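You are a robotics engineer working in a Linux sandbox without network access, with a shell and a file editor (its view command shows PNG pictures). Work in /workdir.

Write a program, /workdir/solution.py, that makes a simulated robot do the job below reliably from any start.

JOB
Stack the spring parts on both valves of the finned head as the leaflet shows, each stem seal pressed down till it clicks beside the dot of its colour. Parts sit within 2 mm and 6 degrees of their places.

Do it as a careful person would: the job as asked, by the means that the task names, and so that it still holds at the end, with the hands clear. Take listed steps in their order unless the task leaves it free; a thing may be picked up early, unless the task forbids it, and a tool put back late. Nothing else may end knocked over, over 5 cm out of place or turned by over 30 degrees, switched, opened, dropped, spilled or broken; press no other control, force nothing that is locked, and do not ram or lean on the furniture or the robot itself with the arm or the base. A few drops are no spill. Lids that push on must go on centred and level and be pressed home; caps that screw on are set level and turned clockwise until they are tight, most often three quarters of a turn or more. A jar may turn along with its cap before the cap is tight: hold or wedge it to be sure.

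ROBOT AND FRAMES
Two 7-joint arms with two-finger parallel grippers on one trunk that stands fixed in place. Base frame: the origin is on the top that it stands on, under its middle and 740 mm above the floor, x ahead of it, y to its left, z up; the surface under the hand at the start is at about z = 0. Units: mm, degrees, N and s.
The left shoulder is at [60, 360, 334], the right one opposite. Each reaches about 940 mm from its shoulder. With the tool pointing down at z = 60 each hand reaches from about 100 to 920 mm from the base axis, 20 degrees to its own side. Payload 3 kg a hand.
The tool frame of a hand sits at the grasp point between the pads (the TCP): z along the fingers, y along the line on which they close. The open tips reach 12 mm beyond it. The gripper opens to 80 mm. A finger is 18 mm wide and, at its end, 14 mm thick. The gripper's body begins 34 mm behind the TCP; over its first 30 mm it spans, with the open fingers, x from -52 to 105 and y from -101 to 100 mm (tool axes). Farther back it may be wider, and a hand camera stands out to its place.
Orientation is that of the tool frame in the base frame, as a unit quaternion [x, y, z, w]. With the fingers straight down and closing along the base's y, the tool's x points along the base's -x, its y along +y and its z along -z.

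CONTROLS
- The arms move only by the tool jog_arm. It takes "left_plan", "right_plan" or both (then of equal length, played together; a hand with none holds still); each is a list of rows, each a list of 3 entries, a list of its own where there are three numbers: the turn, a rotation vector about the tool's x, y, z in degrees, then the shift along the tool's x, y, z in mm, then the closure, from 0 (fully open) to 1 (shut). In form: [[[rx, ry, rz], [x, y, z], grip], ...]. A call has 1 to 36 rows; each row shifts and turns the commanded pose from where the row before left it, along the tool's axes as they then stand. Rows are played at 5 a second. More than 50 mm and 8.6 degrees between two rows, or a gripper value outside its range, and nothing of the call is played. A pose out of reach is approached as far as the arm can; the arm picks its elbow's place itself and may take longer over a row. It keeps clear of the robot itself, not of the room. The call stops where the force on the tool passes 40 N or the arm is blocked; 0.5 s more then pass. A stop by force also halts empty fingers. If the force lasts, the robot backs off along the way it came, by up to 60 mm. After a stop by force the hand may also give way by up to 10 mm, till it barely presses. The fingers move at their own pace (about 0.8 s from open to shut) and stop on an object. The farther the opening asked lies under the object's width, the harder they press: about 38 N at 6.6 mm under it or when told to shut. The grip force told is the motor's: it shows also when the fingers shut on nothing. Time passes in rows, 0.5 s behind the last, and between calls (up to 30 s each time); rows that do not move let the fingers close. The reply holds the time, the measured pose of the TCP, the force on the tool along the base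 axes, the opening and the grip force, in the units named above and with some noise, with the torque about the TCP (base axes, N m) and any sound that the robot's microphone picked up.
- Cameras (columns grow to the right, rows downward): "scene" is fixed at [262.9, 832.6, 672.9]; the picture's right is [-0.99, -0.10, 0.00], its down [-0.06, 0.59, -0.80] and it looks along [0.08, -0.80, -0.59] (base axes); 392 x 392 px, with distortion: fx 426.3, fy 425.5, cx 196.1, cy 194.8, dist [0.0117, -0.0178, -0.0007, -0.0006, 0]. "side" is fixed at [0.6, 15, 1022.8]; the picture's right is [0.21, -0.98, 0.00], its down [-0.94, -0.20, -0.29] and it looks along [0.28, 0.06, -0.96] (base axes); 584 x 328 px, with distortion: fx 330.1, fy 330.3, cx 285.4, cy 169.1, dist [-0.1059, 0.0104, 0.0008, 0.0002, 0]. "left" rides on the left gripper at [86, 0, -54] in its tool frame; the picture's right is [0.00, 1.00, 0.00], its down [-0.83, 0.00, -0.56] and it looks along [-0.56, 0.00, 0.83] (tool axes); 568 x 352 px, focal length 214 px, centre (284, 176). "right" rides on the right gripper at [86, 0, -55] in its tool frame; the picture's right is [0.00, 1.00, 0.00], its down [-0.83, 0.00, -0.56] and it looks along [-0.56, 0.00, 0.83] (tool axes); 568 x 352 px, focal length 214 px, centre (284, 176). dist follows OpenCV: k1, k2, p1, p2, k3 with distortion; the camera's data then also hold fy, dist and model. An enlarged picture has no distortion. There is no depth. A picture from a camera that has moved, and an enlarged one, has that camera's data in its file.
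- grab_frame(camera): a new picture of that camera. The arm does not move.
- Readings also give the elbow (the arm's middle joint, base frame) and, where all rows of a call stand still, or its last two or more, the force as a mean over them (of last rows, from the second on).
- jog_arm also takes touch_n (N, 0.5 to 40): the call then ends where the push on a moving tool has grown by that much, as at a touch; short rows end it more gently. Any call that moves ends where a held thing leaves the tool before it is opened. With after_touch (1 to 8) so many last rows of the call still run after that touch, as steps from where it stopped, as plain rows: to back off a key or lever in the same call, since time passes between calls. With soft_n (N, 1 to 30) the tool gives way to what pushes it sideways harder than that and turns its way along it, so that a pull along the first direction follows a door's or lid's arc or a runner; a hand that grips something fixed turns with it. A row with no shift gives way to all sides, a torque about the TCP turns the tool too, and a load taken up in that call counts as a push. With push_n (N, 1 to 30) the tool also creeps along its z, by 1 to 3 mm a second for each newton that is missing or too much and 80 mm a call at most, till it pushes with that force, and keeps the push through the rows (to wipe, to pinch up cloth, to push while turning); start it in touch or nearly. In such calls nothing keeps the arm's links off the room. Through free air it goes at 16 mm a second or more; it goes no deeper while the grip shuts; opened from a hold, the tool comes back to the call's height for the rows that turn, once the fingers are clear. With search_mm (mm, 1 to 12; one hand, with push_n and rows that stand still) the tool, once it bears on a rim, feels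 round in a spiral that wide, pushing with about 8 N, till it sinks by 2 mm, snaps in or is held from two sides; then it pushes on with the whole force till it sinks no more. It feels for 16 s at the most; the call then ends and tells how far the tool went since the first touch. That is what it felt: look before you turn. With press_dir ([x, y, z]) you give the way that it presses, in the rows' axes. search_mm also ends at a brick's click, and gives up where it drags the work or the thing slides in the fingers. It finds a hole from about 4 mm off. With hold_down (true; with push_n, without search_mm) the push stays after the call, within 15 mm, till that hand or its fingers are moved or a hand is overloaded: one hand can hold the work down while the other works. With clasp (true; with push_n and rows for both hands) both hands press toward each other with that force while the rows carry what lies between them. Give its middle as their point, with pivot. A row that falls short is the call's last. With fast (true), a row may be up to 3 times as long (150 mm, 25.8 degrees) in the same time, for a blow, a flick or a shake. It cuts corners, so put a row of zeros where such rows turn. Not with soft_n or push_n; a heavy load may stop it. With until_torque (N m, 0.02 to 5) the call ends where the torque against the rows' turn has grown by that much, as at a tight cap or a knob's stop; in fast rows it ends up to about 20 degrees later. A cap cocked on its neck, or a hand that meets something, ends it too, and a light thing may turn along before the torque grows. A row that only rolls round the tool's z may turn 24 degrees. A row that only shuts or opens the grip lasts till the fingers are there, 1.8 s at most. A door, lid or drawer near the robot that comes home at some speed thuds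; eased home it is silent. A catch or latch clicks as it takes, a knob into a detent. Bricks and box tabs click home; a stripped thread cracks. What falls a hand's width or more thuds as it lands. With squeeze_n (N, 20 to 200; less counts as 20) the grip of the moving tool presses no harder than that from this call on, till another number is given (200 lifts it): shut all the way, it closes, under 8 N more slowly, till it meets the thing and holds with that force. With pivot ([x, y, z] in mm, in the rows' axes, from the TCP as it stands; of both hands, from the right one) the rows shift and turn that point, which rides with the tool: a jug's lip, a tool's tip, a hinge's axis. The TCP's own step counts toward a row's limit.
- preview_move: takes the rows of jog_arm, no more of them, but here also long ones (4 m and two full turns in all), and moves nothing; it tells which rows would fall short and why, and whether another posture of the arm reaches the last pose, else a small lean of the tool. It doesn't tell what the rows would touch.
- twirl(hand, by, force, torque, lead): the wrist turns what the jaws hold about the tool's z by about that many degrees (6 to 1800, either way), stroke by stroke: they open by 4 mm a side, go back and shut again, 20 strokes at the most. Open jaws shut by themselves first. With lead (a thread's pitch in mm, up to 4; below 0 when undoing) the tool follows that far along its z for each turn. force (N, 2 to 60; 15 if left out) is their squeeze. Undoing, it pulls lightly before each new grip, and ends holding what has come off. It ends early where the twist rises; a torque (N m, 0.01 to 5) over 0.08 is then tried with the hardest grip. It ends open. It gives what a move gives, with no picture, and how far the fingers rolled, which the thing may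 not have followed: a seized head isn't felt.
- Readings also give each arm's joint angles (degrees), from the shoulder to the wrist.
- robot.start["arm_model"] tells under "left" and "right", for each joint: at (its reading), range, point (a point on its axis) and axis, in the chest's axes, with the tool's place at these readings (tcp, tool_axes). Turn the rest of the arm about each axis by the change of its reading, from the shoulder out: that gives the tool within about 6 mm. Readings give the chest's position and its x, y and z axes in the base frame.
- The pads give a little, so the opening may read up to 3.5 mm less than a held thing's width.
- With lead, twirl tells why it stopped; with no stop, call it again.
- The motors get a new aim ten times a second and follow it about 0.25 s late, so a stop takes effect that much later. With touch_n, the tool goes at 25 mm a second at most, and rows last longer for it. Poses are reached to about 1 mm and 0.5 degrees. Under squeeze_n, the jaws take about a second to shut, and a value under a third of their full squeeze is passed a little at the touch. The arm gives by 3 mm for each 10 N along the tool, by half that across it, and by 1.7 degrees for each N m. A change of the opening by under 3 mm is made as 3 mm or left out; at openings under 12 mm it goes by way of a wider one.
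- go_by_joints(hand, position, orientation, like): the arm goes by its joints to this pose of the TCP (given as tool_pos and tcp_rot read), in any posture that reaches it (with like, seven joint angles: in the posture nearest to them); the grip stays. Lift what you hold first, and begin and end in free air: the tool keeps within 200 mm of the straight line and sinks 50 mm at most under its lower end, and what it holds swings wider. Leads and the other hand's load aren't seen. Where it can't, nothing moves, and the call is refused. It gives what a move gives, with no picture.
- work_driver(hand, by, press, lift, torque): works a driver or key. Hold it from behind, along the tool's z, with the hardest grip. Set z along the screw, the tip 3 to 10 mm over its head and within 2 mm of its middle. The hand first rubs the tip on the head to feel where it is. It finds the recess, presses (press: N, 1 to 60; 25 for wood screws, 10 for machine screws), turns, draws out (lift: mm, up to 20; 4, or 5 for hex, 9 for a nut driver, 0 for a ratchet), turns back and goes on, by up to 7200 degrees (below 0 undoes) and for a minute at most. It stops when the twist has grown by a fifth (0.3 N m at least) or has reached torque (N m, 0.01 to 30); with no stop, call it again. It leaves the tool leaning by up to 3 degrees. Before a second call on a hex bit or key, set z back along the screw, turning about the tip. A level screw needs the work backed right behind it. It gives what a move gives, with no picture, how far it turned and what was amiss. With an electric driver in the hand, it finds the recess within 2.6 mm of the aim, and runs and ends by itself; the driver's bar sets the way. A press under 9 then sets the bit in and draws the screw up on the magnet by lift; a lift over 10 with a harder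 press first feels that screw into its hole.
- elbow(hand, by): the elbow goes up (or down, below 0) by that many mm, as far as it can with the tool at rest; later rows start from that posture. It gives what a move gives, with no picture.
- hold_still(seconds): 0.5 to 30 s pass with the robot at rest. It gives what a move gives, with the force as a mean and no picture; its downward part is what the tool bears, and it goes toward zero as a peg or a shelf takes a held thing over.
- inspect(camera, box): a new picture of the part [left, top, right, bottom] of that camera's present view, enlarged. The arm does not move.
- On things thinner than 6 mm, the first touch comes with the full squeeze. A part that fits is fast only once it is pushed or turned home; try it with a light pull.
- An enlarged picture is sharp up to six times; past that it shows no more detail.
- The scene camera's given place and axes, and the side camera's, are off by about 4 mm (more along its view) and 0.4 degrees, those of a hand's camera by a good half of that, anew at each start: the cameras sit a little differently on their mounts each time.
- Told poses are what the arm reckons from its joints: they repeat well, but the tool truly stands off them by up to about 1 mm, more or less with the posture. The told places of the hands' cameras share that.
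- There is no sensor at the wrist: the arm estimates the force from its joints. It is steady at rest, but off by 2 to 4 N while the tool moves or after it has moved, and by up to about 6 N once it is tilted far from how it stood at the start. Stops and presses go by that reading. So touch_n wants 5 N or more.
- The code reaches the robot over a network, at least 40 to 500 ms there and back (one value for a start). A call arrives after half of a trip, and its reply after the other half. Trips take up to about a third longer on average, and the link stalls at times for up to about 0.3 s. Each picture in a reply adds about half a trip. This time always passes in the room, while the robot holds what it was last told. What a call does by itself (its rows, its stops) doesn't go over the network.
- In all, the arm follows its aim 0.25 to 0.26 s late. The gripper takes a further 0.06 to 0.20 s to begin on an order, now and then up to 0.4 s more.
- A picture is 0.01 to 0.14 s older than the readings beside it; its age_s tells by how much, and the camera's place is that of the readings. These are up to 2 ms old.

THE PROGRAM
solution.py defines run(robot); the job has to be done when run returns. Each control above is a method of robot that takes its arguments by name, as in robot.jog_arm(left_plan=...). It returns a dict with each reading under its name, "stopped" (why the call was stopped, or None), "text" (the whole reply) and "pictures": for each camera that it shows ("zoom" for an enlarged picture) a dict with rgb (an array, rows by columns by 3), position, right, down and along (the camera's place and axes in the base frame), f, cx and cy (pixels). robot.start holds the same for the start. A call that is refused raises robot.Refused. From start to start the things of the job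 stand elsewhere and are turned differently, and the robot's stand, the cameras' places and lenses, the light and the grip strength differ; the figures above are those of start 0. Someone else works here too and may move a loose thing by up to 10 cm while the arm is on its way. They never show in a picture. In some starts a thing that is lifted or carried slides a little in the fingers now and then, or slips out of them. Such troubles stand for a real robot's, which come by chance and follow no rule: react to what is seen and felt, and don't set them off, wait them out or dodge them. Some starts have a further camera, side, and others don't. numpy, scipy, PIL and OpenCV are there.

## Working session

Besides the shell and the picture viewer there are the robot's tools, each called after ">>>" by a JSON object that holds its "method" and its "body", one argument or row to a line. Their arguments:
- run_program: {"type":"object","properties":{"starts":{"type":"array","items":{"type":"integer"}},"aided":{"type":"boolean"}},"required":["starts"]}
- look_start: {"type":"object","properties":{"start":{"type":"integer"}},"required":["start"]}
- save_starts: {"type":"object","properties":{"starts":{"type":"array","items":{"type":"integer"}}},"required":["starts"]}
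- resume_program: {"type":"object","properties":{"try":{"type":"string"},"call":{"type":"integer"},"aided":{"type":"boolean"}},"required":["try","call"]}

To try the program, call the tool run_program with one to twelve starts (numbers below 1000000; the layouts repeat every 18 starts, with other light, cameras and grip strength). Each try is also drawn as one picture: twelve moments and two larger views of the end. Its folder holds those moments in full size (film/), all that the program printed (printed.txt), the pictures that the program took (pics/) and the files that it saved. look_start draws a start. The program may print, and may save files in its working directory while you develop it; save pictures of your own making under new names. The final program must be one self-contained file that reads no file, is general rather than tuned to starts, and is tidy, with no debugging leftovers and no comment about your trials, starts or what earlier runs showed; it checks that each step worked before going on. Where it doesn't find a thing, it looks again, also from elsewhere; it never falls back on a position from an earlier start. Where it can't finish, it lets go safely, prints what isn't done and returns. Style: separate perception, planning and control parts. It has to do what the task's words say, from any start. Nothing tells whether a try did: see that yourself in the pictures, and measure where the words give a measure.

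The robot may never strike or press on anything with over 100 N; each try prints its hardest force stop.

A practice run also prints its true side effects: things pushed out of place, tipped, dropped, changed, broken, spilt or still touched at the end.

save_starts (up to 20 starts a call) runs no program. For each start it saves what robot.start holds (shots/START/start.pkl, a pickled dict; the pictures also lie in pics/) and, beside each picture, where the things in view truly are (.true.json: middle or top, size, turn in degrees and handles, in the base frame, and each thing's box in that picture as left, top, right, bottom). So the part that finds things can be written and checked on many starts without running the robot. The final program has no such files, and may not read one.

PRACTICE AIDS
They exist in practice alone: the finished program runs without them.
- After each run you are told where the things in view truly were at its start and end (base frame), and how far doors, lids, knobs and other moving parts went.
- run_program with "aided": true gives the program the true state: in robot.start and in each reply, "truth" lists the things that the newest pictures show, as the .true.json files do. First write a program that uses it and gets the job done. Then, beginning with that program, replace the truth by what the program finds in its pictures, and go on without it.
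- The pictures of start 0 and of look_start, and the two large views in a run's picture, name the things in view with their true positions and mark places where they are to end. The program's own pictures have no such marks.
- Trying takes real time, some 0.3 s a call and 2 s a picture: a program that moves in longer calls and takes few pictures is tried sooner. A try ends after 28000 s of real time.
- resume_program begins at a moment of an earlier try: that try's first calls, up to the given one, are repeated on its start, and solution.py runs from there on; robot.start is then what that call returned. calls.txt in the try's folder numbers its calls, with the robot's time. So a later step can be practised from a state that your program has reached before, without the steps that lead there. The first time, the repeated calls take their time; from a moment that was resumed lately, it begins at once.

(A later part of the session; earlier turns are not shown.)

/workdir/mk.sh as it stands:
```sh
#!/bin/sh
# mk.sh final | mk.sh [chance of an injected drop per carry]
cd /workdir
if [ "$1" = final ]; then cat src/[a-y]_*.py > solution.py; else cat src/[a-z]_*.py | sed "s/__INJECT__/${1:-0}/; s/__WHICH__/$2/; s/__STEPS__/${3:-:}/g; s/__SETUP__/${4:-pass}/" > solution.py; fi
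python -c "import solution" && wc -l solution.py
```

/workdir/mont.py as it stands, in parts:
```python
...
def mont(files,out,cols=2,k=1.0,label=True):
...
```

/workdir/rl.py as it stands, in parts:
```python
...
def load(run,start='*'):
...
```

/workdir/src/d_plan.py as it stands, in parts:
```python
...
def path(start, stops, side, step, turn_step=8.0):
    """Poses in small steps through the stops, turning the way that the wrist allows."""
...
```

View /tmp/m.png

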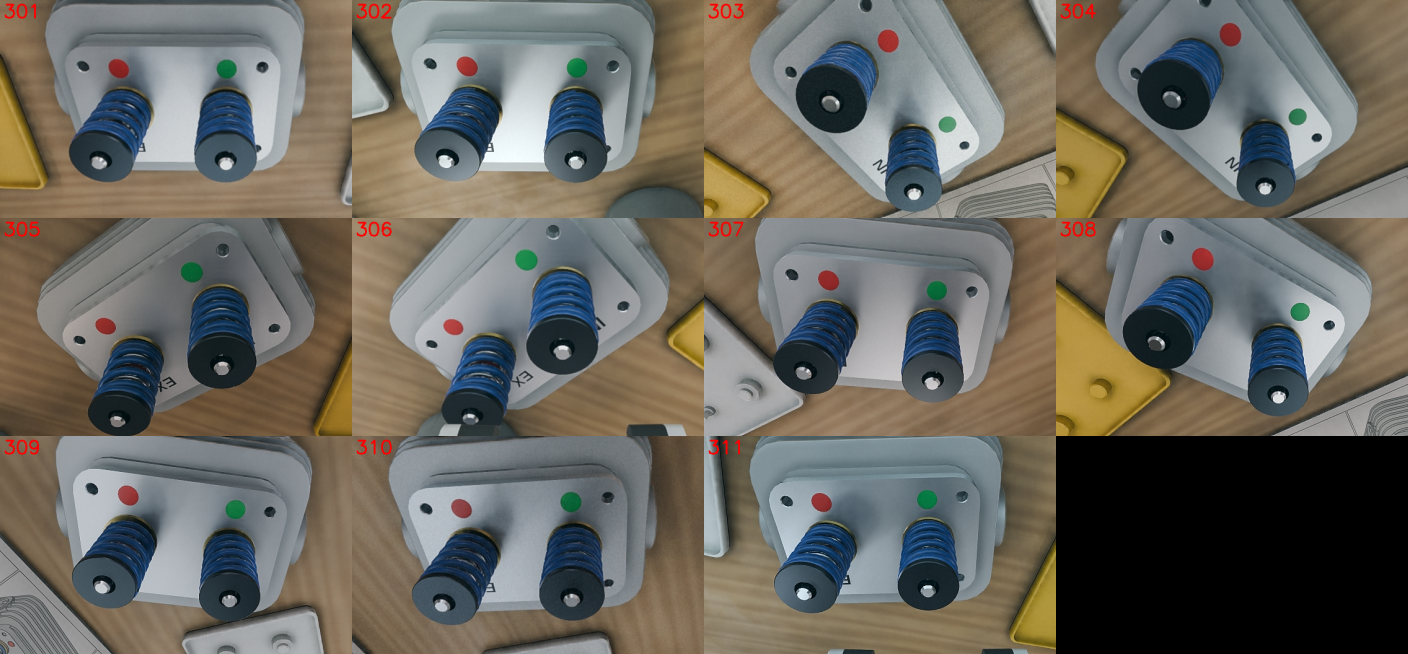

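View /tmp/m2.png

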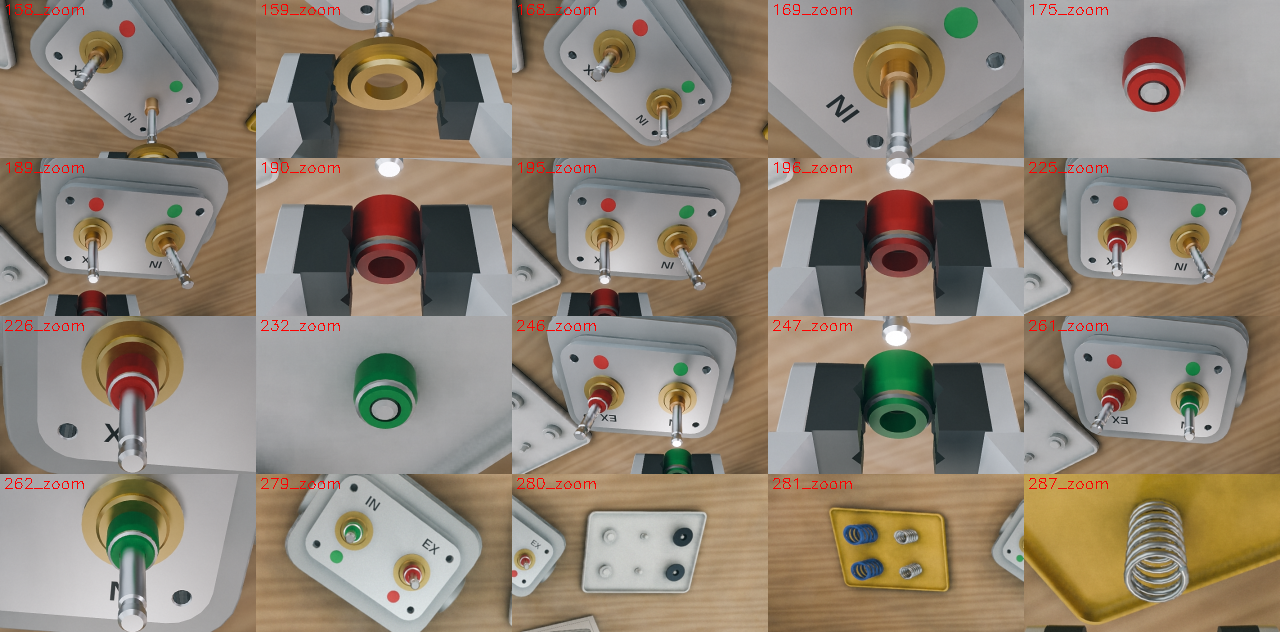

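>>> {"method": "run_program", "body": {
  "starts": [312,313,314,315,316,317,318,319,320,321,322,323],
  "aided": false
}}

```text
start 312: the program ran to its end; ended at 529 s after 432 calls; force stops 0; side effects: none; picture: runs/069_start312/film.png
truly, at the start (base frame, mm): finned head middle [309.0, -42.0, 54.0], turned 90.0 degrees; spring seat middle [222.0, 105.0, 16.0], turned -90.0 degrees; inner spring middle [229.0, -308.0, 23.0], turned -55.0 degrees; outer spring middle [270.0, -365.0, 25.0], turned -55.0 degrees; spring retainer middle [222.0, 215.0, 16.0], turned -90.0 degrees; spring seat middle [278.0, 105.0, 16.0], turned -90.0 degrees; inner spring middle [275.0, -275.0, 23.0], turned -55.0 degrees; outer spring middle [316.0, -333.0, 25.0], turned -55.0 degrees; spring retainer middle [278.0, 215.0, 16.0], turned -90.0 degrees; green stem seal middle [222.0, 160.0, 11.0], turned -90.0 degrees; red stem seal middle [278.0, 160.0, 11.0], turned -90.0 degrees; spring leaflet middle [536.0, -36.0, 133.0], turned -100.0 degrees; spring tray middle [272.0, -320.0, 8.0], turned -55.0 degrees; seal tray middle [250.0, 160.0, 9.0], turned -90.0 degrees
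truly, at the end (base frame, mm): finned head middle [308.0, -42.0, 54.0], turned 90.0 degrees; spring seat middle [308.0, -71.0, 61.0], turned -135.0 degrees; inner spring middle [308.0, -71.0, 81.0], turned -23.0 degrees; outer spring middle [308.0, -71.0, 81.0], turned -9.0 degrees; spring retainer middle [308.0, -71.0, 99.0], turned -90.0 degrees; spring seat middle [308.0, -13.0, 61.0], turned -120.0 degrees; inner spring middle [308.0, -13.0, 81.0], turned -54.0 degrees; outer spring middle [308.0, -13.0, 81.0], turned -84.0 degrees; spring retainer middle [308.0, -13.0, 99.0], turned -90.0 degrees; green stem seal middle [308.0, -71.0, 71.0], turned -90.0 degrees; red stem seal middle [308.0, -13.0, 71.0], turned -90.0 degrees; spring leaflet middle [536.0, -36.0, 133.0], turned -100.0 degrees; seal tray middle [250.0, 159.0, 9.0], turned -90.0 degrees

start 313: the program ran to its end; ended at 544 s after 428 calls; force stops 0; side effects: none; picture: runs/069_start313/film.png
truly, at the start (base frame, mm): finned head middle [282.0, -105.0, 54.0], turned 3.0 degrees; spring seat middle [272.0, 55.0, 16.0], turned -90.0 degrees; inner spring middle [260.0, -274.0, 23.0], turned -94.0 degrees; outer spring middle [255.0, -344.0, 25.0], turned -94.0 degrees; spring retainer middle [272.0, 165.0, 16.0], turned -90.0 degrees; spring seat middle [328.0, 55.0, 16.0], turned -90.0 degrees; inner spring middle [316.0, -278.0, 23.0], turned -94.0 degrees; outer spring middle [311.0, -348.0, 25.0], turned -94.0 degrees; spring retainer middle [328.0, 165.0, 16.0], turned -90.0 degrees; green stem seal middle [272.0, 110.0, 11.0], turned -90.0 degrees; red stem seal middle [328.0, 110.0, 11.0], turned -90.0 degrees; spring leaflet middle [521.0, -174.0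, 133.0], turned -83.0 degrees; spring tray middle [286.0, -311.0, 8.0], turned -94.0 degrees; seal tray middle [300.0, 110.0, 9.0], turned -90.0 degrees
truly, at the end (base frame, mm): finned head middle [281.0, -105.0, 54.0], turned 3.0 degrees; spring seat middle [310.0, -103.0, 61.0], turned -90.0 degrees; inner spring middle [310.0, -103.0, 81.0], turned -94.0 degrees; outer spring middle [310.0, -103.0, 81.0], turned -95.0 degrees; spring retainer middle [310.0, -103.0, 99.0], turned -90.0 degrees; spring seat middle [252.0, -106.0, 61.0], turned -150.0 degrees; inner spring middle [252.0, -106.0, 81.0], turned -94.0 degrees; outer spring middle [252.0, -106.0, 81.0], turned -94.0 degrees; spring retainer middle [252.0, -106.0, 99.0], turned -90.0 degrees; green stem seal middle [252.0, -106.0, 71.0], turned -95.0 degrees; red stem seal middle [310.0, -103.0, 71.0], turned -90.0 degrees; seal tray middle [299.0, 110.0, 9.0], turned -90.0 degrees; spring leaflet middle [521.0, -174.0, 133.0], turned -83.0 degrees

start 314: the program ran to its end; ended at 526 s after 435 calls; force stops 0; side effects: none; picture: runs/069_start314/film.png
truly, at the start (base frame, mm): finned head middle [259.0, 8.0, 54.0], turned 72.0 degrees; spring seat middle [272.0, 155.0, 16.0], turned -90.0 degrees; inner spring middle [253.0, -178.0, 23.0], turned -93.0 degrees; outer spring middle [249.0, -248.0, 25.0], turned -93.0 degrees; spring retainer middle [272.0, 265.0, 16.0], turned -90.0 degrees; spring seat middle [328.0, 155.0, 16.0], turned -90.0 degrees; inner spring middle [309.0, -181.0, 23.0], turned -93.0 degrees; outer spring middle [305.0, -251.0, 25.0], turned -93.0 degrees; spring retainer middle [328.0, 265.0, 16.0], turned -90.0 degrees; green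 stem seal middle [272.0, 210.0, 11.0], turned -90.0 degrees; red stem seal middle [328.0, 210.0, 11.0], turned -90.0 degrees; spring leaflet middle [564.0, -18.0, 133.0], turned -94.0 degrees; seal tray middle [300.0, 210.0, 9.0], turned -90.0 degrees; spring tray middle [279.0, -214.0, 8.0], turned -93.0 degrees
truly, at the end (base frame, mm): finned head middle [258.0, 8.0, 54.0], turned 72.0 degrees; spring seat middle [267.0, 36.0, 61.0], turned -15.0 degrees; inner spring middle [267.0, 36.0, 81.0], turned -92.0 degrees; outer spring middle [267.0, 36.0, 81.0], turned -62.0 degrees; spring retainer middle [267.0, 36.0, 99.0], turned -92.0 degrees; spring seat middle [250.0, -20.0, 61.0], turned -75.0 degrees; inner spring middle [250.0, -20.0, 81.0], turned -62.0 degrees; outer spring middle [250.0, -20.0, 81.0], turned -47.0 degrees; spring retainer middle [250.0, -20.0, 99.0], turned -90.0 degrees; green stem seal middle [250.0, -20.0, 71.0], turned -90.0 degrees; red stem seal middle [267.0, 36.0, 71.0], turned -90.0 degrees; spring leaflet middle [564.0, -18.0, 133.0], turned -94.0 degrees; seal tray middle [300.0, 210.0, 9.0], turned -90.0 degrees; spring tray middle [279.0, -214.0, 8.0], turned -93.0 degrees

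start 315: the program ran to its end; ended at 853 s after 670 calls; force stops 0; side effects: none; picture: runs/069_start315/film.png
truly, at the start (base frame, mm): finned head middle [171.0, -98.0, 54.0], turned -166.0 degrees; spring seat middle [222.0, 55.0, 16.0], turned -90.0 degrees; inner spring middle [225.0, -312.0, 23.0], turned -101.0 degrees; outer spring middle [212.0, -381.0, 25.0], turned -101.0 degrees; spring retainer middle [222.0, 165.0, 16.0], turned -90.0 degrees; spring seat middle [278.0, 55.0, 16.0], turned -90.0 degrees; inner spring middle [280.0, -323.0, 23.0], turned -101.0 degrees; outer spring middle [267.0, -392.0, 25.0], turned -101.0 degrees; spring retainer middle [278.0, 165.0, 16.0], turned -90.0 degrees; green stem seal middle [222.0, 110.0, 11.0], turned -90.0 degrees; red stem seal middle [278.0, 110.0, 11.0], turned -90.0 degrees; spring leaflet middle [541.0, -98.0, 133.0], turned -86.0 degrees; spring tray middle [246.0, -352.0, 8.0], turned -101.0 degrees; seal tray middle [250.0, 110.0, 9.0], turned -90.0 degrees
truly, at the end (base frame, mm): finned head middle [172.0, -99.0, 54.0], turned -166.0 degrees; spring seat middle [144.0, -106.0, 61.0], turned 93.0 degrees; inner spring middle [144.0, -106.0, 81.0], turned -146.0 degrees; outer spring middle [144.0, -106.0, 81.0], turned 4.0 degrees; spring retainer middle [143.0, -107.0, 99.0], turned -88.0 degrees; spring seat middle [200.0, -92.0, 61.0], turned -75.0 degrees; inner spring middle [200.0, -92.0, 81.0], turned 75.0 degrees; outer spring middle [200.0, -92.0, 81.0], turned -146.0 degrees; spring retainer middle [200.0, -92.0, 99.0], turned -90.0 degrees; seal tray middle [250.0, 110.0, 9.0], turned -90.0 degrees; spring leaflet middle [541.0, -98.0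, 133.0], turned -86.0 degrees
Looking again: the spring seat slipped out of the fingers
Looking again: the inner spring slipped out of the fingers

start 316: the program ran to its end; ended at 604 s after 409 calls; force stops 1, the hardest at 40 N; side effects: none; picture: runs/069_start316/film.png
truly, at the start (base frame, mm): finned head middle [306.0, -11.0, 54.0], turned 73.0 degrees; spring seat middle [222.0, 155.0, 16.0], turned -90.0 degrees; inner spring middle [221.0, -211.0, 23.0], turned -80.0 degrees; outer spring middle [233.0, -280.0, 25.0], turned -80.0 degrees; spring retainer middle [222.0, 265.0, 16.0], turned -90.0 degrees; spring seat middle [278.0, 155.0, 16.0], turned -90.0 degrees; inner spring middle [276.0, -201.0, 23.0], turned -80.0 degrees; outer spring middle [288.0, -270.0, 25.0], turned -80.0 degrees; spring retainer middle [278.0, 265.0, 16.0], turned -90.0 degrees; spring leaflet middle [528.0, -74.0, 133.0], turned -81.0 degrees; seal tray middle [250.0, 210.0, 9.0], turned -90.0 degrees
truly, at the end (base frame, mm): finned head middle [306.0, -11.0, 54.0], turned 73.0 degrees; spring seat middle [297.0, -39.0, 61.0], turned -120.0 degrees; inner spring middle [297.0, -39.0, 81.0], turned -50.0 degrees; outer spring middle [297.0, -39.0, 81.0], turned -34.0 degrees; spring retainer middle [297.0, -39.0, 99.0], turned -90.0 degrees; spring seat middle [314.0, 17.0, 61.0], turned -135.0 degrees; inner spring middle [313.0, 17.0, 81.0], turned -79.0 degrees; outer spring middle [314.0, 16.0, 81.0], turned -50.0 degrees; spring retainer middle [314.0, 17.0, 99.0], turned -90.0 degrees; green stem seal middle [297.0, -39.0, 71.0], turned -90.0 degrees; red stem seal middle [314.0, 17.0, 71.0], turned -89.0 degrees;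 spring leaflet middle [528.0, -74.0, 133.0], turned -81.0 degrees; seal tray middle [250.0, 210.0, 9.0], turned -90.0 degrees; spring tray middle [255.0, -240.0, 8.0], turned -80.0 degrees

start 317: the program ran to its end; ended at 760 s after 512 calls; force stops 0; side effects: none; picture: runs/069_start317/film.png
truly, at the start (base frame, mm): finned head middle [326.0, -25.0, 54.0], turned 31.0 degrees; spring seat middle [261.0, 157.0, 16.0], turned -92.0 degrees; inner spring middle [272.0, -199.0, 23.0], turned -110.0 degrees; outer spring middle [249.0, -265.0, 25.0], turned -110.0 degrees; spring retainer middle [265.0, 267.0, 16.0], turned -92.0 degrees; spring seat middle [317.0, 155.0, 16.0], turned -92.0 degrees; inner spring middle [325.0, -218.0, 23.0], turned -110.0 degrees; outer spring middle [301.0, -284.0, 25.0], turned -110.0 degrees; spring retainer middle [321.0, 265.0, 16.0], turned -92.0 degrees; green stem seal middle [263.0, 212.0, 11.0], turned -92.0 degrees; red stem seal middle [319.0, 210.0, 11.0], turned -92.0 degrees; spring leaflet middle [561.0, 57.0, 133.0], turned -87.0 degrees; seal tray middle [291.0, 211.0, 9.0], turned -92.0 degrees
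truly, at the end (base frame, mm): finned head middle [324.0, -25.0, 54.0], turned 31.0 degrees; spring seat middle [300.0, -40.0, 61.0], turned -32.0 degrees; inner spring middle [349.0, -11.0, 81.0], turned -109.0 degrees; outer spring middle [350.0, -11.0, 81.0], turned -109.0 degrees; spring retainer middle [300.0, -40.0, 99.0], turned -92.0 degrees; spring seat middle [350.0, -11.0, 61.0], turned -32.0 degrees; inner spring middle [300.0, -40.0, 81.0], turned 105.0 degrees; outer spring middle [300.0, -40.0, 81.0], turned -94.0 degrees; spring retainer middle [350.0, -10.0, 99.0], turned -90.0 degrees; spring leaflet middle [561.0, 57.0, 133.0], turned -87.0 degrees; seal tray middle [291.0, 211.0, 9.0], turned -92.0 degrees; spring tray middle [287.0, -242.0, 8.0], turned -110.0 degrees
Looking again: the inner spring slipped out of the fingers

start 318: the program ran to its end; ended at 497 s after 420 calls; force stops 0; side effects: none; picture: runs/069_start318/film.png
truly, at the start (base frame, mm): finned head middle [250.0, -101.0, 54.0], turned -12.0 degrees; spring seat middle [273.0, 54.0, 16.0], turned -87.0 degrees; inner spring middle [270.0, -311.0, 23.0], turned -103.0 degrees; outer spring middle [255.0, -380.0, 25.0], turned -103.0 degrees; spring retainer middle [267.0, 164.0, 16.0], turned -87.0 degrees; spring seat middle [329.0, 58.0, 16.0], turned -87.0 degrees; inner spring middle [325.0, -324.0, 23.0], turned -103.0 degrees; outer spring middle [309.0, -392.0, 25.0], turned -103.0 degrees; spring retainer middle [323.0, 167.0, 16.0], turned -87.0 degrees; green stem seal middle [270.0, 109.0, 11.0], turned -87.0 degrees; red stem seal middle [326.0, 113.0, 11.0], turned -87.0 degrees; spring leaflet middle [569.0, -214.0,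 133.0], turned -88.0 degrees; seal tray middle [298.0, 111.0, 9.0], turned -87.0 degrees
truly, at the end (base frame, mm): finned head middle [250.0, -101.0, 54.0], turned -11.0 degrees; spring seat middle [278.0, -107.0, 61.0], turned -117.0 degrees; inner spring middle [278.0, -107.0, 81.0], turned -104.0 degrees; outer spring middle [278.0, -107.0, 81.0], turned -103.0 degrees; spring retainer middle [278.0, -107.0, 99.0], turned -72.0 degrees; spring seat middle [221.0, -96.0, 61.0], turned -133.0 degrees; inner spring middle [221.0, -96.0, 81.0], turned -103.0 degrees; outer spring middle [220.0, -95.0, 81.0], turned -104.0 degrees; spring retainer middle [221.0, -95.0, 99.0], turned -88.0 degrees; green stem seal middle [221.0, -96.0, 71.0], turned -88.0 degrees; red stem seal middle [278.0, -107.0, 71.0], turned -89.0 degrees; seal tray middle [298.0, 111.0, 9.0], turned -87.0 degrees; spring leaflet middle [569.0, -214.0, 133.0], turned -88.0 degrees

start 319: the program ran to its end; ended at 545 s after 450 calls; force stops 0; side effects: none; picture: runs/069_start319/film.png
truly, at the start (base frame, mm): finned head middle [185.0, -19.0, 54.0], turned -90.0 degrees; spring seat middle [222.0, 155.0, 16.0], turned -90.0 degrees; inner spring middle [199.0, -207.0, 23.0], turned -92.0 degrees; outer spring middle [196.0, -277.0, 25.0], turned -92.0 degrees; spring retainer middle [222.0, 265.0, 16.0], turned -90.0 degrees; spring seat middle [278.0, 155.0, 16.0], turned -90.0 degrees; inner spring middle [255.0, -210.0, 23.0], turned -92.0 degrees; outer spring middle [252.0, -280.0, 25.0], turned -92.0 degrees; spring retainer middle [278.0, 265.0, 16.0], turned -90.0 degrees; green stem seal middle [222.0, 210.0, 11.0], turned -90.0 degrees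; red stem seal middle [278.0, 210.0, 11.0], turned -90.0 degrees; spring leaflet middle [477.0, -84.0, 133.0], turned -84.0 degrees; spring tray middle [226.0, -244.0, 8.0], turned -92.0 degrees; seal tray middle [250.0, 210.0, 9.0], turned -90.0 degrees
truly, at the end (base frame, mm): finned head middle [183.0, -19.0, 54.0], turned -91.0 degrees; spring seat middle [183.0, -48.0, 61.0], turned -77.0 degrees; inner spring middle [183.0, -48.0, 81.0], turned -92.0 degrees; outer spring middle [182.0, -48.0, 81.0], turned 73.0 degrees; spring retainer middle [183.0, -48.0, 99.0], turned -105.0 degrees; spring seat middle [184.0, 10.0, 61.0], turned -31.0 degrees; inner spring middle [184.0, 10.0, 81.0], turned -121.0 degrees; outer spring middle [184.0, 10.0, 81.0], turned -138.0 degrees; spring retainer middle [184.0, 10.0, 99.0], turned -90.0 degrees; green stem seal middle [184.0, 10.0, 71.0], turned -90.0 degrees; red stem seal middle [182.0, -48.0, 71.0], turned -86.0 degrees; spring leaflet middle [477.0, -84.0, 133.0], turned -84.0 degrees; seal tray middle [250.0, 209.0, 9.0], turned -90.0 degrees; spring tray middle [226.0, -244.0, 8.0], turned -92.0 degrees

start 320: the program ran to its end; ended at 672 s after 420 calls; force stops 0; side effects: none; picture: runs/069_start320/film.png
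truly, at the start (base frame, mm): finned head middle [185.0, 61.0, 54.0], turned 74.0 degrees; spring seat middle [227.0, 206.0, 16.0], turned -91.0 degrees; inner spring middle [232.0, -202.0, 23.0], turned -59.0 degrees; outer spring middle [267.0, -262.0, 25.0], turned -59.0 degrees; spring retainer middle [230.0, 316.0, 16.0], turned -91.0 degrees; spring seat middle [283.0, 205.0, 16.0], turned -91.0 degrees; inner spring middle [280.0, -174.0, 23.0], turned -59.0 degrees; outer spring middle [315.0, -234.0, 25.0], turned -59.0 degrees; spring retainer middle [286.0, 315.0, 16.0], turned -91.0 degrees; green stem seal middle [229.0, 261.0, 11.0], turned -91.0 degrees; red stem seal middle [285.0, 260.0, 11.0], turned -91.0 degrees; spring leaflet middle [515.0, 98.0, 133.0], turned -87.0 degrees; spring tray middle [273.0, -218.0, 8.0], turned -59.0 degrees
truly, at the end (base frame, mm): finned head middle [185.0, 61.0, 54.0], turned 74.0 degrees; spring seat middle [193.0, 89.0, 61.0], turned 164.0 degrees; inner spring middle [178.0, 33.0, 81.0], turned -30.0 degrees; outer spring middle [177.0, 33.0, 81.0], turned -15.0 degrees; spring retainer middle [193.0, 89.0, 99.0], turned -90.0 degrees; spring seat middle [178.0, 33.0, 61.0], turned -61.0 degrees; inner spring middle [193.0, 89.0, 81.0], turned -59.0 degrees; outer spring middle [193.0, 89.0, 81.0], turned -29.0 degrees; spring retainer middle [178.0, 33.0, 99.0], turned -91.0 degrees; green stem seal middle [177.0, 33.0, 71.0], turned -89.0 degrees; red stem seal middle [193.0, 89.0, 71.0], turned -90.0 degrees; spring leaflet middle [515.0, 98.0, 133.0], turned -87.0 degrees; spring tray middle [273.0, -217.0, 8.0], turned -59.0 degrees; seal tray middle [256.0, 261.0, 9.0], turned -91.0 degrees

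start 321: the program ran to its end; ended at 557 s after 426 calls; force stops 0; side effects: none; picture: runs/069_start321/film.png
truly, at the start (base frame, mm): finned head middle [330.0, -39.0, 54.0], turned -175.0 degrees; spring seat middle [283.0, 98.0, 16.0], turned -81.0 degrees; inner spring middle [284.0, -267.0, 23.0], turned -78.0 degrees; outer spring middle [299.0, -336.0, 25.0], turned -78.0 degrees; spring retainer middle [267.0, 207.0, 16.0], turned -81.0 degrees; spring seat middle [339.0, 107.0, 16.0], turned -81.0 degrees; inner spring middle [339.0, -255.0, 23.0], turned -78.0 degrees; outer spring middle [354.0, -324.0, 25.0], turned -78.0 degrees; spring retainer middle [322.0, 215.0, 16.0], turned -81.0 degrees; green stem seal middle [275.0, 152.0, 11.0], turned -81.0 degrees; red stem seal middle [330.0, 161.0, 11.0], turned -81.0 degrees; spring leaflet middle [539.0, -65.0, 133.0], turned -93.0 degrees; spring tray middle [319.0, -296.0, 8.0], turned -78.0 degrees; seal tray middle [303.0, 157.0, 9.0], turned -81.0 degrees
truly, at the end (base frame, mm): finned head middle [329.0, -40.0, 54.0], turned -176.0 degrees; spring seat middle [300.0, -42.0, 61.0], turned -78.0 degrees; inner spring middle [359.0, -38.0, 81.0], turned -108.0 degrees; outer spring middle [358.0, -39.0, 81.0], turned -32.0 degrees; spring retainer middle [300.0, -42.0, 99.0], turned -81.0 degrees; spring seat middle [358.0, -38.0, 61.0], turned -83.0 degrees; inner spring middle [300.0, -43.0, 81.0], turned -47.0 degrees; outer spring middle [300.0, -43.0, 81.0], turned -77.0 degrees; spring retainer middle [358.0, -38.0, 99.0], turned -81.0 degrees; green stem seal middle [358.0, -38.0, 71.0], turned -83.0 degrees; red stem seal middle [300.0, -42.0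, 71.0], turned -83.0 degrees; spring leaflet middle [539.0, -65.0, 133.0], turned -93.0 degrees; seal tray middle [302.0, 156.0, 9.0], turned -81.0 degrees

start 322: the program ran to its end; ended at 515 s after 413 calls; force stops 0; side effects: none; picture: runs/069_start322/film.png
truly, at the start (base frame, mm): finned head middle [335.0, -38.0, 54.0], turned -170.0 degrees; spring seat middle [278.0, 148.0, 16.0], turned -80.0 degrees; inner spring middle [275.0, -236.0, 23.0], turned -69.0 degrees; outer spring middle [300.0, -301.0, 25.0], turned -69.0 degrees; spring retainer middle [258.0, 256.0, 16.0], turned -80.0 degrees; spring seat middle [333.0, 158.0, 16.0], turned -80.0 degrees; inner spring middle [327.0, -215.0, 23.0], turned -69.0 degrees; outer spring middle [352.0, -280.0, 25.0], turned -69.0 degrees; spring retainer middle [313.0, 266.0, 16.0], turned -80.0 degrees; green stem seal middle [268.0, 202.0, 11.0], turned -80.0 degrees; red stem seal middle [323.0, 212.0, 11.0], turned -80.0 degrees; spring leaflet middle [572.0, 51.0, 133.0], turned -89.0 degrees; spring tray middle [313.0, -258.0, 8.0], turned -69.0 degrees; seal tray middle [296.0, 207.0, 9.0], turned -80.0 degrees
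truly, at the end (base frame, mm): finned head middle [335.0, -38.0, 54.0], turned -170.0 degrees; spring seat middle [306.0, -43.0, 61.0], turned -79.0 degrees; inner spring middle [363.0, -33.0, 81.0], turned -38.0 degrees; outer spring middle [363.0, -33.0, 81.0], turned -38.0 degrees; spring retainer middle [306.0, -43.0, 99.0], turned -79.0 degrees; spring seat middle [363.0, -33.0, 61.0], turned -79.0 degrees; inner spring middle [306.0, -43.0, 81.0], turned -38.0 degrees; outer spring middle [306.0, -43.0, 81.0], turned -9.0 degrees; spring retainer middle [364.0, -33.0, 99.0], turned -79.0 degrees; green stem seal middle [363.0, -33.0, 71.0], turned -81.0 degrees; red stem seal middle [306.0, -43.0, 71.0], turned -81.0 degrees; spring leaflet middle [572.0, 51.0, 133.0], turned -89.0 degrees; seal tray middle [295.0, 206.0, 9.0], turned -80.0 degrees; spring tray middle [313.0, -258.0, 8.0], turned -69.0 degrees

start 323: the program ran to its end; ended at 531 s after 527 calls; force stops 0; side effects: none; picture: runs/069_start323/film.png
truly, at the start (base frame, mm): finned head middle [263.0, -110.0, 54.0], turned 152.0 degrees; spring seat middle [222.0, 55.0, 16.0], turned -90.0 degrees; inner spring middle [238.0, -325.0, 23.0], turned -68.0 degrees; outer spring middle [264.0, -390.0, 25.0], turned -68.0 degrees; spring retainer middle [222.0, 165.0, 16.0], turned -90.0 degrees; spring seat middle [278.0, 55.0, 16.0], turned -90.0 degrees; inner spring middle [290.0, -304.0, 23.0], turned -68.0 degrees; outer spring middle [316.0, -369.0, 25.0], turned -68.0 degrees; spring retainer middle [278.0, 165.0, 16.0], turned -90.0 degrees; green stem seal middle [222.0, 110.0, 11.0], turned -90.0 degrees; red stem seal middle [278.0, 110.0,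 11.0], turned -90.0 degrees; spring leaflet middle [495.0, -97.0, 133.0], turned -87.0 degrees; spring tray middle [277.0, -347.0, 8.0], turned -68.0 degrees; seal tray middle [250.0, 110.0, 9.0], turned -90.0 degrees
truly, at the end (base frame, mm): finned head middle [263.0, -111.0, 54.0], turned 152.0 degrees; spring seat middle [289.0, -124.0, 61.0], turned -104.0 degrees; inner spring middle [289.0, -124.0, 81.0], turned -38.0 degrees; outer spring middle [289.0, -125.0, 81.0], turned -98.0 degrees; spring retainer middle [289.0, -124.0, 99.0], turned -91.0 degrees; spring seat middle [237.0, -97.0, 61.0], turned -120.0 degrees; inner spring middle [237.0, -97.0, 81.0], turned -69.0 degrees; outer spring middle [237.0, -97.0, 81.0], turned -98.0 degrees; spring retainer middle [237.0, -97.0, 99.0], turned -90.0 degrees; green stem seal middle [288.0, -124.0, 71.0], turned -90.0 degrees; red stem seal middle [237.0, -97.0, 71.0], turned -104.0 degrees; spring leaflet middle [495.0, -97.0, 133.0], turned -87.0 degrees; seal tray middle [250.0, 110.0, 9.0], turned -90.0 degrees
```

```bash
cd /workdir && cat runs/069_start316/printed.txt; grep -v -E "^[0-9]+ [0-9.]+ s [a-z_]+$" runs/069_start316/calls.txt | head; python - <<'E'
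import glob,os,cv2,mont,json,numpy as np
def num(f): return int(os.path.basename(f).split('_')[0])
def pics(s):
    return sorted(glob.glob(f'/workdir/runs/069_start{s}/pics/*_zoom.png'),key=num)
ims=[]
for s in range(312,324):
    im=cv2.imread(pics(s)[-2]); cv2.putText(im,str(s),(5,28),0,1,(0,0,255),2); ims.append(im)
# the views of the head right after the green seal: last big green close-up before the springs
for s in (315,317):
    fs=pics(s)
    def green(f):
        i=cv2.imread(f).astype(int); return np.mean((i[...,1]>i[...,2]+30)&(i[...,1]>i[...,0]+10))
    big=[k for k,f in enumerate(fs) if green(f)>0.03]
    k=big[-1]
    while green(fs[k+2])>0.012 and json.load(open(fs[k+2][:-4]+'.json'))['position'][2]<300: k+=2
    print(s,[os.path.basename(f) for f in fs[k-1:k+1]])
    for f in fs[k-1:k+1]:
        im=cv2.imread(f); cv2.putText(im,str(s),(5,28),0,1,(0,0,255),2); ims.append(im)
mont.mont(ims,'/tmp/m.png',4,0.62)
d='/workdir/runs/069_start316'
calls=[l.split() for l in open(d+'/calls.txt')]
print(' '.join(f"{c[0]}:{c[3][:4]}" for c in calls[125:235]))
E
```

```text
315 ['294_zoom.png', '295_zoom.png']
317 ['261_zoom.png', '262_zoom.png']
126:hold 127:jog_ 128:jog_ 129:hold 130:jog_ 131:prev 132:jog_ 133:hold 134:insp 135:insp 136:jog_ 137:hold 138:jog_ 139:jog_ 140:jog_ 141:jog_ 142:hold 143:insp 144:insp 145:prev 146:jog_ 147:jog_ 148:hold 149:insp 150:jog_ 151:jog_ 152:hold 153:jog_ 154:jog_ 155:hold 156:jog_ 157:prev 158:jog_ 159:hold 160:insp 161:insp 162:jog_ 163:hold 164:jog_ 165:jog_ 166:jog_ 167:hold 168:jog_ 169:jog_ 170:jog_ 171:jog_ 172:jog_ 173:jog_ 174:jog_ 175:jog_ 176:hold 177:insp 178:insp 179:prev 180:jog_ 181:jog_ 182:hold 183:insp 184:jog_ 185:jog_ 186:hold 187:jog_ 188:jog_ 189:hold 190:jog_ 191:prev 192:jog_ 193:hold 194:insp 195:insp 196:jog_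 197:hold 198:jog_ 199:jog_ 200:jog_ 201:hold 202:jog_ 203:jog_ 204:jog_ 205:jog_ 206:jog_ 207:jog_ 208:jog_ 209:jog_ 210:jog_ 211:hold 212:insp 213:insp 214:jog_ 215:prev 216:jog_ 217:hold 218:jog_ 219:jog_ 220:jog_ 221:jog_ 222:prev 223:jog_ 224:hold 225:prev 226:jog_ 227:hold 228:grab 229:insp 230:insp 231:insp 232:prev 233:jog_ 234:jog_ 235:hold
```

View /tmp/m.png

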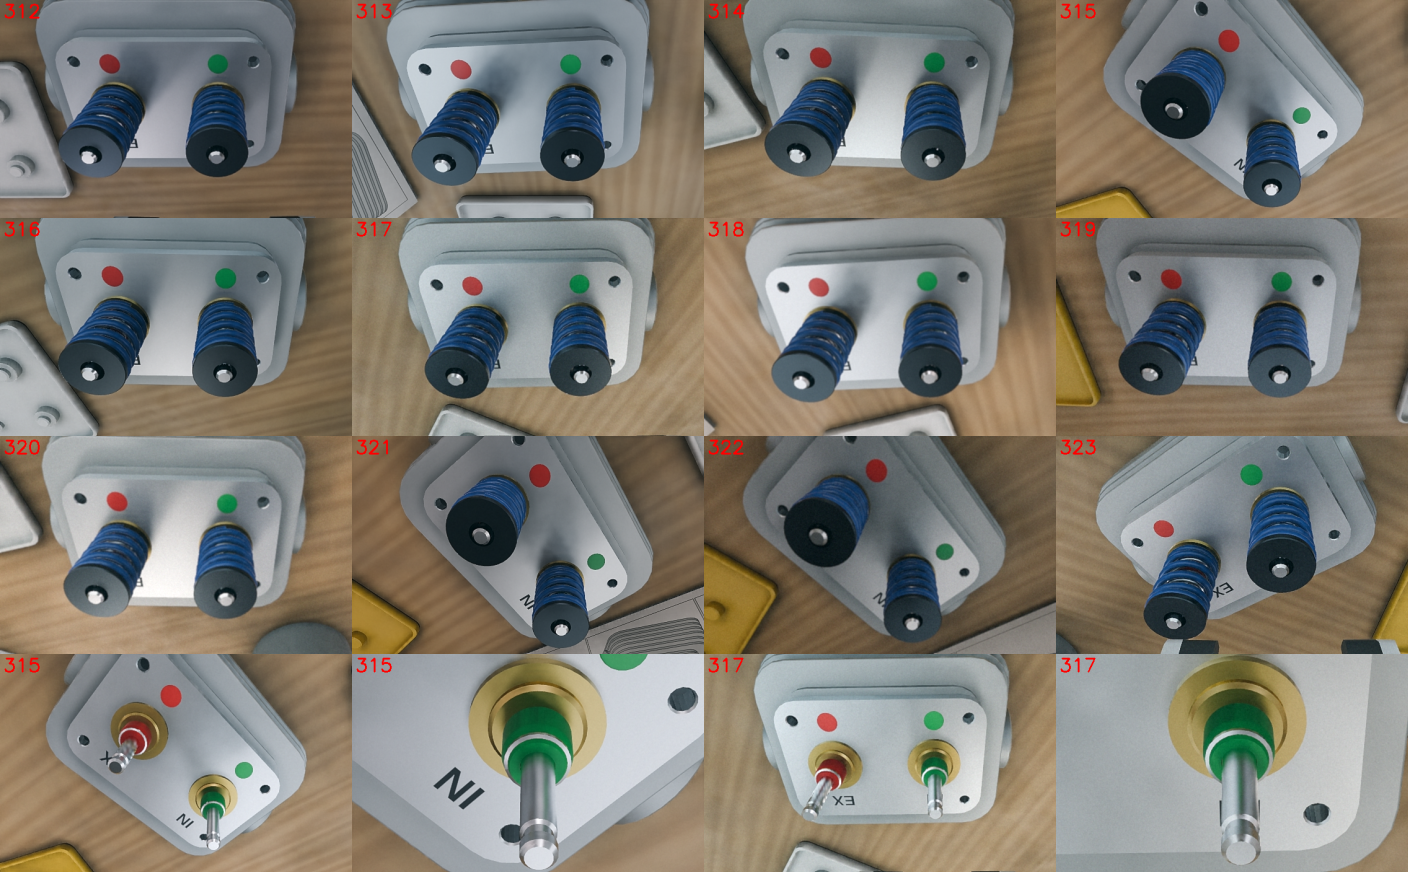

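```bash
cd /workdir && cp solution.py final_solution.py && md5sum final_solution.py && ./mk.sh
```

```text
433b4b9d17731dda2fee578a6c8010db  final_solution.py
2141 solution.py
```

>>> {"method": "run_program", "body": {
  "starts": [316],
  "aided": true
}}

```text
start 316: the program ran to its end; ended at 611 s after 410 calls; force stops 0; side effects: none; picture: runs/070_start316/film.png
truly, at the start (base frame, mm): finned head middle [306.0, -11.0, 54.0], turned 73.0 degrees; spring seat middle [222.0, 155.0, 16.0], turned -90.0 degrees; inner spring middle [221.0, -211.0, 23.0], turned -80.0 degrees; outer spring middle [233.0, -280.0, 25.0], turned -80.0 degrees; spring retainer middle [222.0, 265.0, 16.0], turned -90.0 degrees; spring seat middle [278.0, 155.0, 16.0], turned -90.0 degrees; inner spring middle [276.0, -201.0, 23.0], turned -80.0 degrees; outer spring middle [288.0, -270.0, 25.0], turned -80.0 degrees; spring retainer middle [278.0, 265.0, 16.0], turned -90.0 degrees; spring leaflet middle [528.0, -74.0, 133.0], turned -81.0 degrees; seal tray middle [250.0, 210.0, 9.0], turned -90.0 degrees
truly, at the end (base frame, mm): finned head middle [305.0, -12.0, 54.0], turned 73.0 degrees; spring seat middle [297.0, -40.0, 61.0], turned -15.0 degrees; inner spring middle [297.0, -41.0, 81.0], turned -50.0 degrees; outer spring middle [297.0, -41.0, 81.0], turned -35.0 degrees; spring retainer middle [297.0, -41.0, 99.0], turned -90.0 degrees; spring seat middle [314.0, 16.0, 61.0], turned -136.0 degrees; inner spring middle [314.0, 16.0, 81.0], turned -81.0 degrees; outer spring middle [314.0, 16.0, 81.0], turned -50.0 degrees; spring retainer middle [313.0, 16.0, 99.0], turned -90.0 degrees; green stem seal middle [297.0, -40.0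, 71.0], turned -90.0 degrees; red stem seal middle [314.0, 15.0, 71.0], turned -90.0 degrees; spring leaflet middle [528.0, -74.0, 133.0], turned -81.0 degrees; seal tray middle [250.0, 209.0, 9.0], turned -90.0 degrees; spring tray middle [255.0, -240.0, 8.0], turned -80.0 degrees
```

```bash
cd /workdir && grep -A14 "^STEP red stem\|^STEP green stem" runs/070_start316/trace.txt | grep "#[0-9]* right {" | cut -c1-170; grep -n "snap" runs/070_start316/trace.txt | cut -c1-170; cat > solution.py <<'E'
def run(robot):
    s = robot.start
    print(s["stopped"], s["right_tool_pos"], s["right_contact_force"], s.get("heard"))
E
```

```text
    #168 right {'touch_n': 14} [313.2, 16.6, 80.3] F [0.3, -0.3, 1.4] w 14.0 28.7  the force on the tool changed by as much as was asked; the c
    #169 right {} [313.2, 16.6, 80.2] F [-0.5, -1.7, 5.9] w 14.0 28.8  
    #170 right {} [313.3, 16.7, 80.2] F [-1.8, -3.7, 11.3] w 14.0 28.6  
    #171 right {} [313.4, 16.7, 80.1] F [-3.0, -5.6, 16.6] w 14.0 27.9  
    #172 right {} [313.4, 16.7, 80.0] F [-4.1, -7.3, 21.6] w 14.0 28.4  
    #173 right {} [313.5, 16.5, 78.3] F [-4.0, -8.2, 22.4] w 14.0 28.1 snap 
    #174 right {} [313.5, 16.4, 78.3] F [0.6, -0.7, 1.4] w 14.0 27.7  
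    #203 right {'touch_n': 14} [295.9, -40.1, 80.2] F [2.3, -0.3, 1.6] w 14.0 28.8  the force on the tool changed by as much as was asked; the c
    #204 right {} [295.9, -40.1, 80.1] F [1.3, -1.6, 7.3] w 14.0 28.8  
    #205 right {} [296.0, -40.0, 80.0] F [0.3, -3.2, 13.1] w 14.0 28.7  
    #206 right {} [296.0, -39.9, 79.9] F [-0.6, -2.1, 17.7] w 14.0 28.4  
    #207 right {} [296.1, -39.8, 79.8] F [-1.7, -3.6, 23.0] w 14.0 29.4  
    #208 right {} [296.2, -39.9, 78.3] F [-1.8, -4.2, 25.1] w 14.0 28.9 snap 
    #209 right {} [296.1, -40.0, 78.3] F [3.1, 3.1, 1.0] w 14.0 28.8  
63:    #173 right {} [313.5, 16.5, 78.3] F [-4.0, -8.2, 22.4] w 14.0 28.1 snap 
79:    #208 right {} [296.2, -39.9, 78.3] F [-1.8, -4.2, 25.1] w 14.0 28.9 snap 
```

>>> {"method": "resume_program", "body": {
  "try": "runs/069_start316",
  "call": 207
}}

```text
start 316: the program ran to its end; ended at 290 s after 0 calls; force stops 1, the hardest at 40 N; side effects: inlet stem seal is still touched; picture: runs/071_start316/film.png
truly, at the start (base frame, mm): finned head middle [306.0, -11.0, 54.0], turned 73.0 degrees; spring seat middle [222.0, 155.0, 16.0], turned -90.0 degrees; inner spring middle [221.0, -211.0, 23.0], turned -80.0 degrees; outer spring middle [233.0, -280.0, 25.0], turned -80.0 degrees; spring retainer middle [222.0, 265.0, 16.0], turned -90.0 degrees; spring seat middle [278.0, 155.0, 16.0], turned -90.0 degrees; inner spring middle [276.0, -201.0, 23.0], turned -80.0 degrees; outer spring middle [288.0, -270.0, 25.0], turned -80.0 degrees; spring retainer middle [278.0, 265.0, 16.0], turned -90.0 degrees; spring leaflet middle [528.0, -74.0, 133.0], turned -81.0 degrees; seal tray middle [250.0, 210.0, 9.0], turned -90.0 degrees
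truly, at the end (base frame, mm): finned head middle [306.0, -11.0, 54.0], turned 73.0 degrees; spring seat middle [297.0, -39.0, 61.0], turned -120.0 degrees; inner spring middle [221.0, -211.0, 23.0], turned -80.0 degrees; outer spring middle [233.0, -280.0, 25.0], turned -80.0 degrees; spring retainer middle [222.0, 264.0, 16.0], turned -90.0 degrees; spring seat middle [314.0, 17.0, 61.0], turned -135.0 degrees; inner spring middle [276.0, -201.0, 23.0], turned -80.0 degrees; outer spring middle [288.0, -270.0, 25.0], turned -80.0 degrees; spring retainer middle [278.0, 264.0, 16.0], turned -90.0 degrees; green stem seal middle [297.0, -39.0, 71.0], turned -90.0 degrees; red stem seal middle [314.0, 17.0, 71.0], turned -89.0 degrees; spring tray middle [255.0, -240.0, 8.0], turned -80.0 degrees; spring leaflet middle [528.0, -74.0, 133.0], turned -81.0 degrees; seal tray middle [250.0, 209.0, 9.0], turned -90.0 degrees
None [296.1, -38.4, 79.4] [-1.4, -6.5, 25.9] snap
```

>>> {"method": "resume_program", "body": {
  "try": "runs/069_start316",
  "call": 172
}}

```text
start 316: the program ran to its end; ended at 241 s after 0 calls; force stops 0; side effects: exhaust stem seal is still touched; picture: runs/072_start316/film.png
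truly, at the start (base frame, mm): finned head middle [306.0, -11.0, 54.0], turned 73.0 degrees; spring seat middle [222.0, 155.0, 16.0], turned -90.0 degrees; inner spring middle [221.0, -211.0, 23.0], turned -80.0 degrees; outer spring middle [233.0, -280.0, 25.0], turned -80.0 degrees; spring retainer middle [222.0, 265.0, 16.0], turned -90.0 degrees; spring seat middle [278.0, 155.0, 16.0], turned -90.0 degrees; inner spring middle [276.0, -201.0, 23.0], turned -80.0 degrees; outer spring middle [288.0, -270.0, 25.0], turned -80.0 degrees; spring retainer middle [278.0, 265.0, 16.0], turned -90.0 degrees; spring leaflet middle [528.0, -74.0, 133.0], turned -81.0 degrees; seal tray middle [250.0, 210.0, 9.0], turned -90.0 degrees
truly, at the end (base frame, mm): finned head middle [306.0, -11.0, 54.0], turned 73.0 degrees; spring seat middle [297.0, -39.0, 61.0], turned -120.0 degrees; inner spring middle [221.0, -211.0, 23.0], turned -80.0 degrees; outer spring middle [233.0, -280.0, 25.0], turned -80.0 degrees; spring retainer middle [222.0, 265.0, 16.0], turned -90.0 degrees; spring seat middle [314.0, 16.0, 61.0], turned -135.0 degrees; inner spring middle [276.0, -201.0, 23.0], turned -80.0 degrees; outer spring middle [288.0, -270.0, 25.0], turned -80.0 degrees; spring retainer middle [278.0, 265.0, 16.0], turned -90.0 degrees; green stem seal middle [222.0, 210.0, 11.0], turned -90.0 degrees; red stem seal middle [314.0, 16.0, 71.0], turned -89.0 degrees; seal tray middle [250.0, 210.0, 9.0], turned -90.0 degrees; spring leaflet middle [528.0, -74.0, 133.0], turned -81.0 degrees; spring tray middle [255.0, -240.0, 8.0], turned -80.0 degrees
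None [313.1, 16.9, 79.0] [-0.2, -9.7, 30.9] snap
```

```bash
cd /workdir && awk '$1>=108 && $1<=212' runs/069_start316/calls.txt | awk 'NR>1{printf "%s:%.1f:%s ", $1,$2-p,substr($4,1,3)} {p=$2}'; echo; echo; awk '$1>=108 && $1<=213' runs/070_start316/calls.txt | awk 'NR>1{printf "%s:%.1f:%s ", $1,$2-p,substr($4,1,3)} {p=$2}'
```

```text
109:0.6:ins 110:3.1:jog 111:1.4:hol 112:1.0:jog 113:1.3:jog 114:1.5:jog 115:1.2:jog 116:1.4:hol 117:0.3:ins 118:0.6:ins 119:3.9:pre 120:1.7:jog 121:3.3:jog 122:1.5:hol 123:0.4:ins 124:2.2:jog 125:1.4:jog 126:1.4:hol 127:1.8:jog 128:1.5:jog 129:1.4:hol 130:1.5:jog 131:0.3:pre 132:3.4:jog 133:1.4:hol 134:0.4:ins 135:0.6:ins 136:3.2:jog 137:1.4:hol 138:1.1:jog 139:1.2:jog 140:1.5:jog 141:1.3:jog 142:1.4:hol 143:0.4:ins 144:0.5:ins 145:1.7:pre 146:2.4:jog 147:3.5:jog 148:1.4:hol 149:0.4:ins 150:2.1:jog 151:1.4:jog 152:1.4:hol 153:2.1:jog 154:1.4:jog 155:1.4:hol 156:1.5:jog 157:0.3:pre 158:3.1:jog 159:1.4:hol 160:0.3:ins 161:0.6:ins 162:2.0:jog 163:1.4:hol 164:1.1:jog 165:1.4:jog 166:1.5:jog 167:1.4:hol 168:2.2:jog 169:1.0:jog 170:1.1:jog 171:1.0:jog 172:1.1:jog 173:1.1:jog 174:1.1:jog 175:1.4:jog 176:1.5:hol 177:0.3:ins 178:0.6:ins 179:1.7:pre 180:2.0:jog 181:3.5:jog 182:1.4:hol 183:0.3:ins 184:2.2:jog 185:1.3:jog 186:1.4:hol 187:1.9:jog 188:1.4:jog 189:1.4:hol 190:1.5:jog 191:0.4:pre 192:3.6:jog 193:1.5:hol 194:0.3:ins 195:0.6:ins 196:2.0:jog 197:1.5:hol 198:1.1:jog 199:1.4:jog 200:1.4:jog 201:1.4:hol 202:2.6:jog 203:1.0:jog 204:1.0:jog 205:1.1:jog 206:1.0:jog 207:1.0:jog 208:1.0:jog 209:1.5:jog 210:1.2:jog 211:1.4:hol 212:0.4:ins 

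109:0.4:ins 110:0.6:ins 111:3.1:jog 112:1.5:hol 113:1.1:jog 114:1.2:jog 115:1.5:jog 116:1.3:jog 117:1.4:hol 118:0.4:ins 119:0.6:ins 120:4.5:pre 121:1.8:jog 122:3.3:jog 123:1.6:hol 124:0.3:ins 125:2.2:jog 126:1.3:jog 127:1.5:hol 128:2.0:jog 129:1.5:jog 130:1.4:hol 131:1.4:jog 132:0.4:pre 133:3.7:jog 134:1.4:hol 135:0.3:ins 136:0.7:ins 137:3.2:jog 138:1.4:hol 139:1.0:jog 140:1.3:jog 141:1.4:jog 142:1.2:jog 143:1.5:hol 144:0.3:ins 145:0.6:ins 146:1.9:pre 147:2.0:jog 148:3.5:jog 149:1.4:hol 150:0.3:ins 151:2.3:jog 152:1.3:jog 153:1.4:hol 154:1.9:jog 155:1.5:jog 156:1.4:hol 157:1.4:jog 158:1.5:hol 159:1.4:jog 160:0.4:pre 161:3.1:jog 162:1.4:hol 163:0.3:ins 164:0.6:ins 165:2.0:jog 166:1.5:hol 167:1.1:jog 168:2.7:jog 169:1.0:jog 170:1.0:jog 171:1.1:jog 172:1.0:jog 173:1.1:jog 174:1.0:jog 175:1.6:jog 176:1.3:jog 177:1.5:hol 178:0.3:ins 179:0.6:ins 180:1.6:pre 181:2.0:jog 182:3.4:jog 183:1.5:hol 184:0.3:ins 185:2.3:jog 186:1.3:jog 187:1.5:hol 188:2.1:jog 189:1.5:jog 190:1.4:hol 191:1.5:jog 192:0.3:pre 193:3.7:jog 194:1.4:hol 195:0.3:ins 196:0.7:ins 197:2.0:jog 198:1.5:hol 199:1.0:jog 200:1.2:jog 201:1.4:jog 202:1.4:hol 203:2.4:jog 204:1.1:jog 205:1.0:jog 206:1.0:jog 207:1.0:jog 208:1.0:jog 209:1.1:jog 210:1.8:jog 211:1.3:jog 212:1.4:hol 213:0.3:ins 
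```

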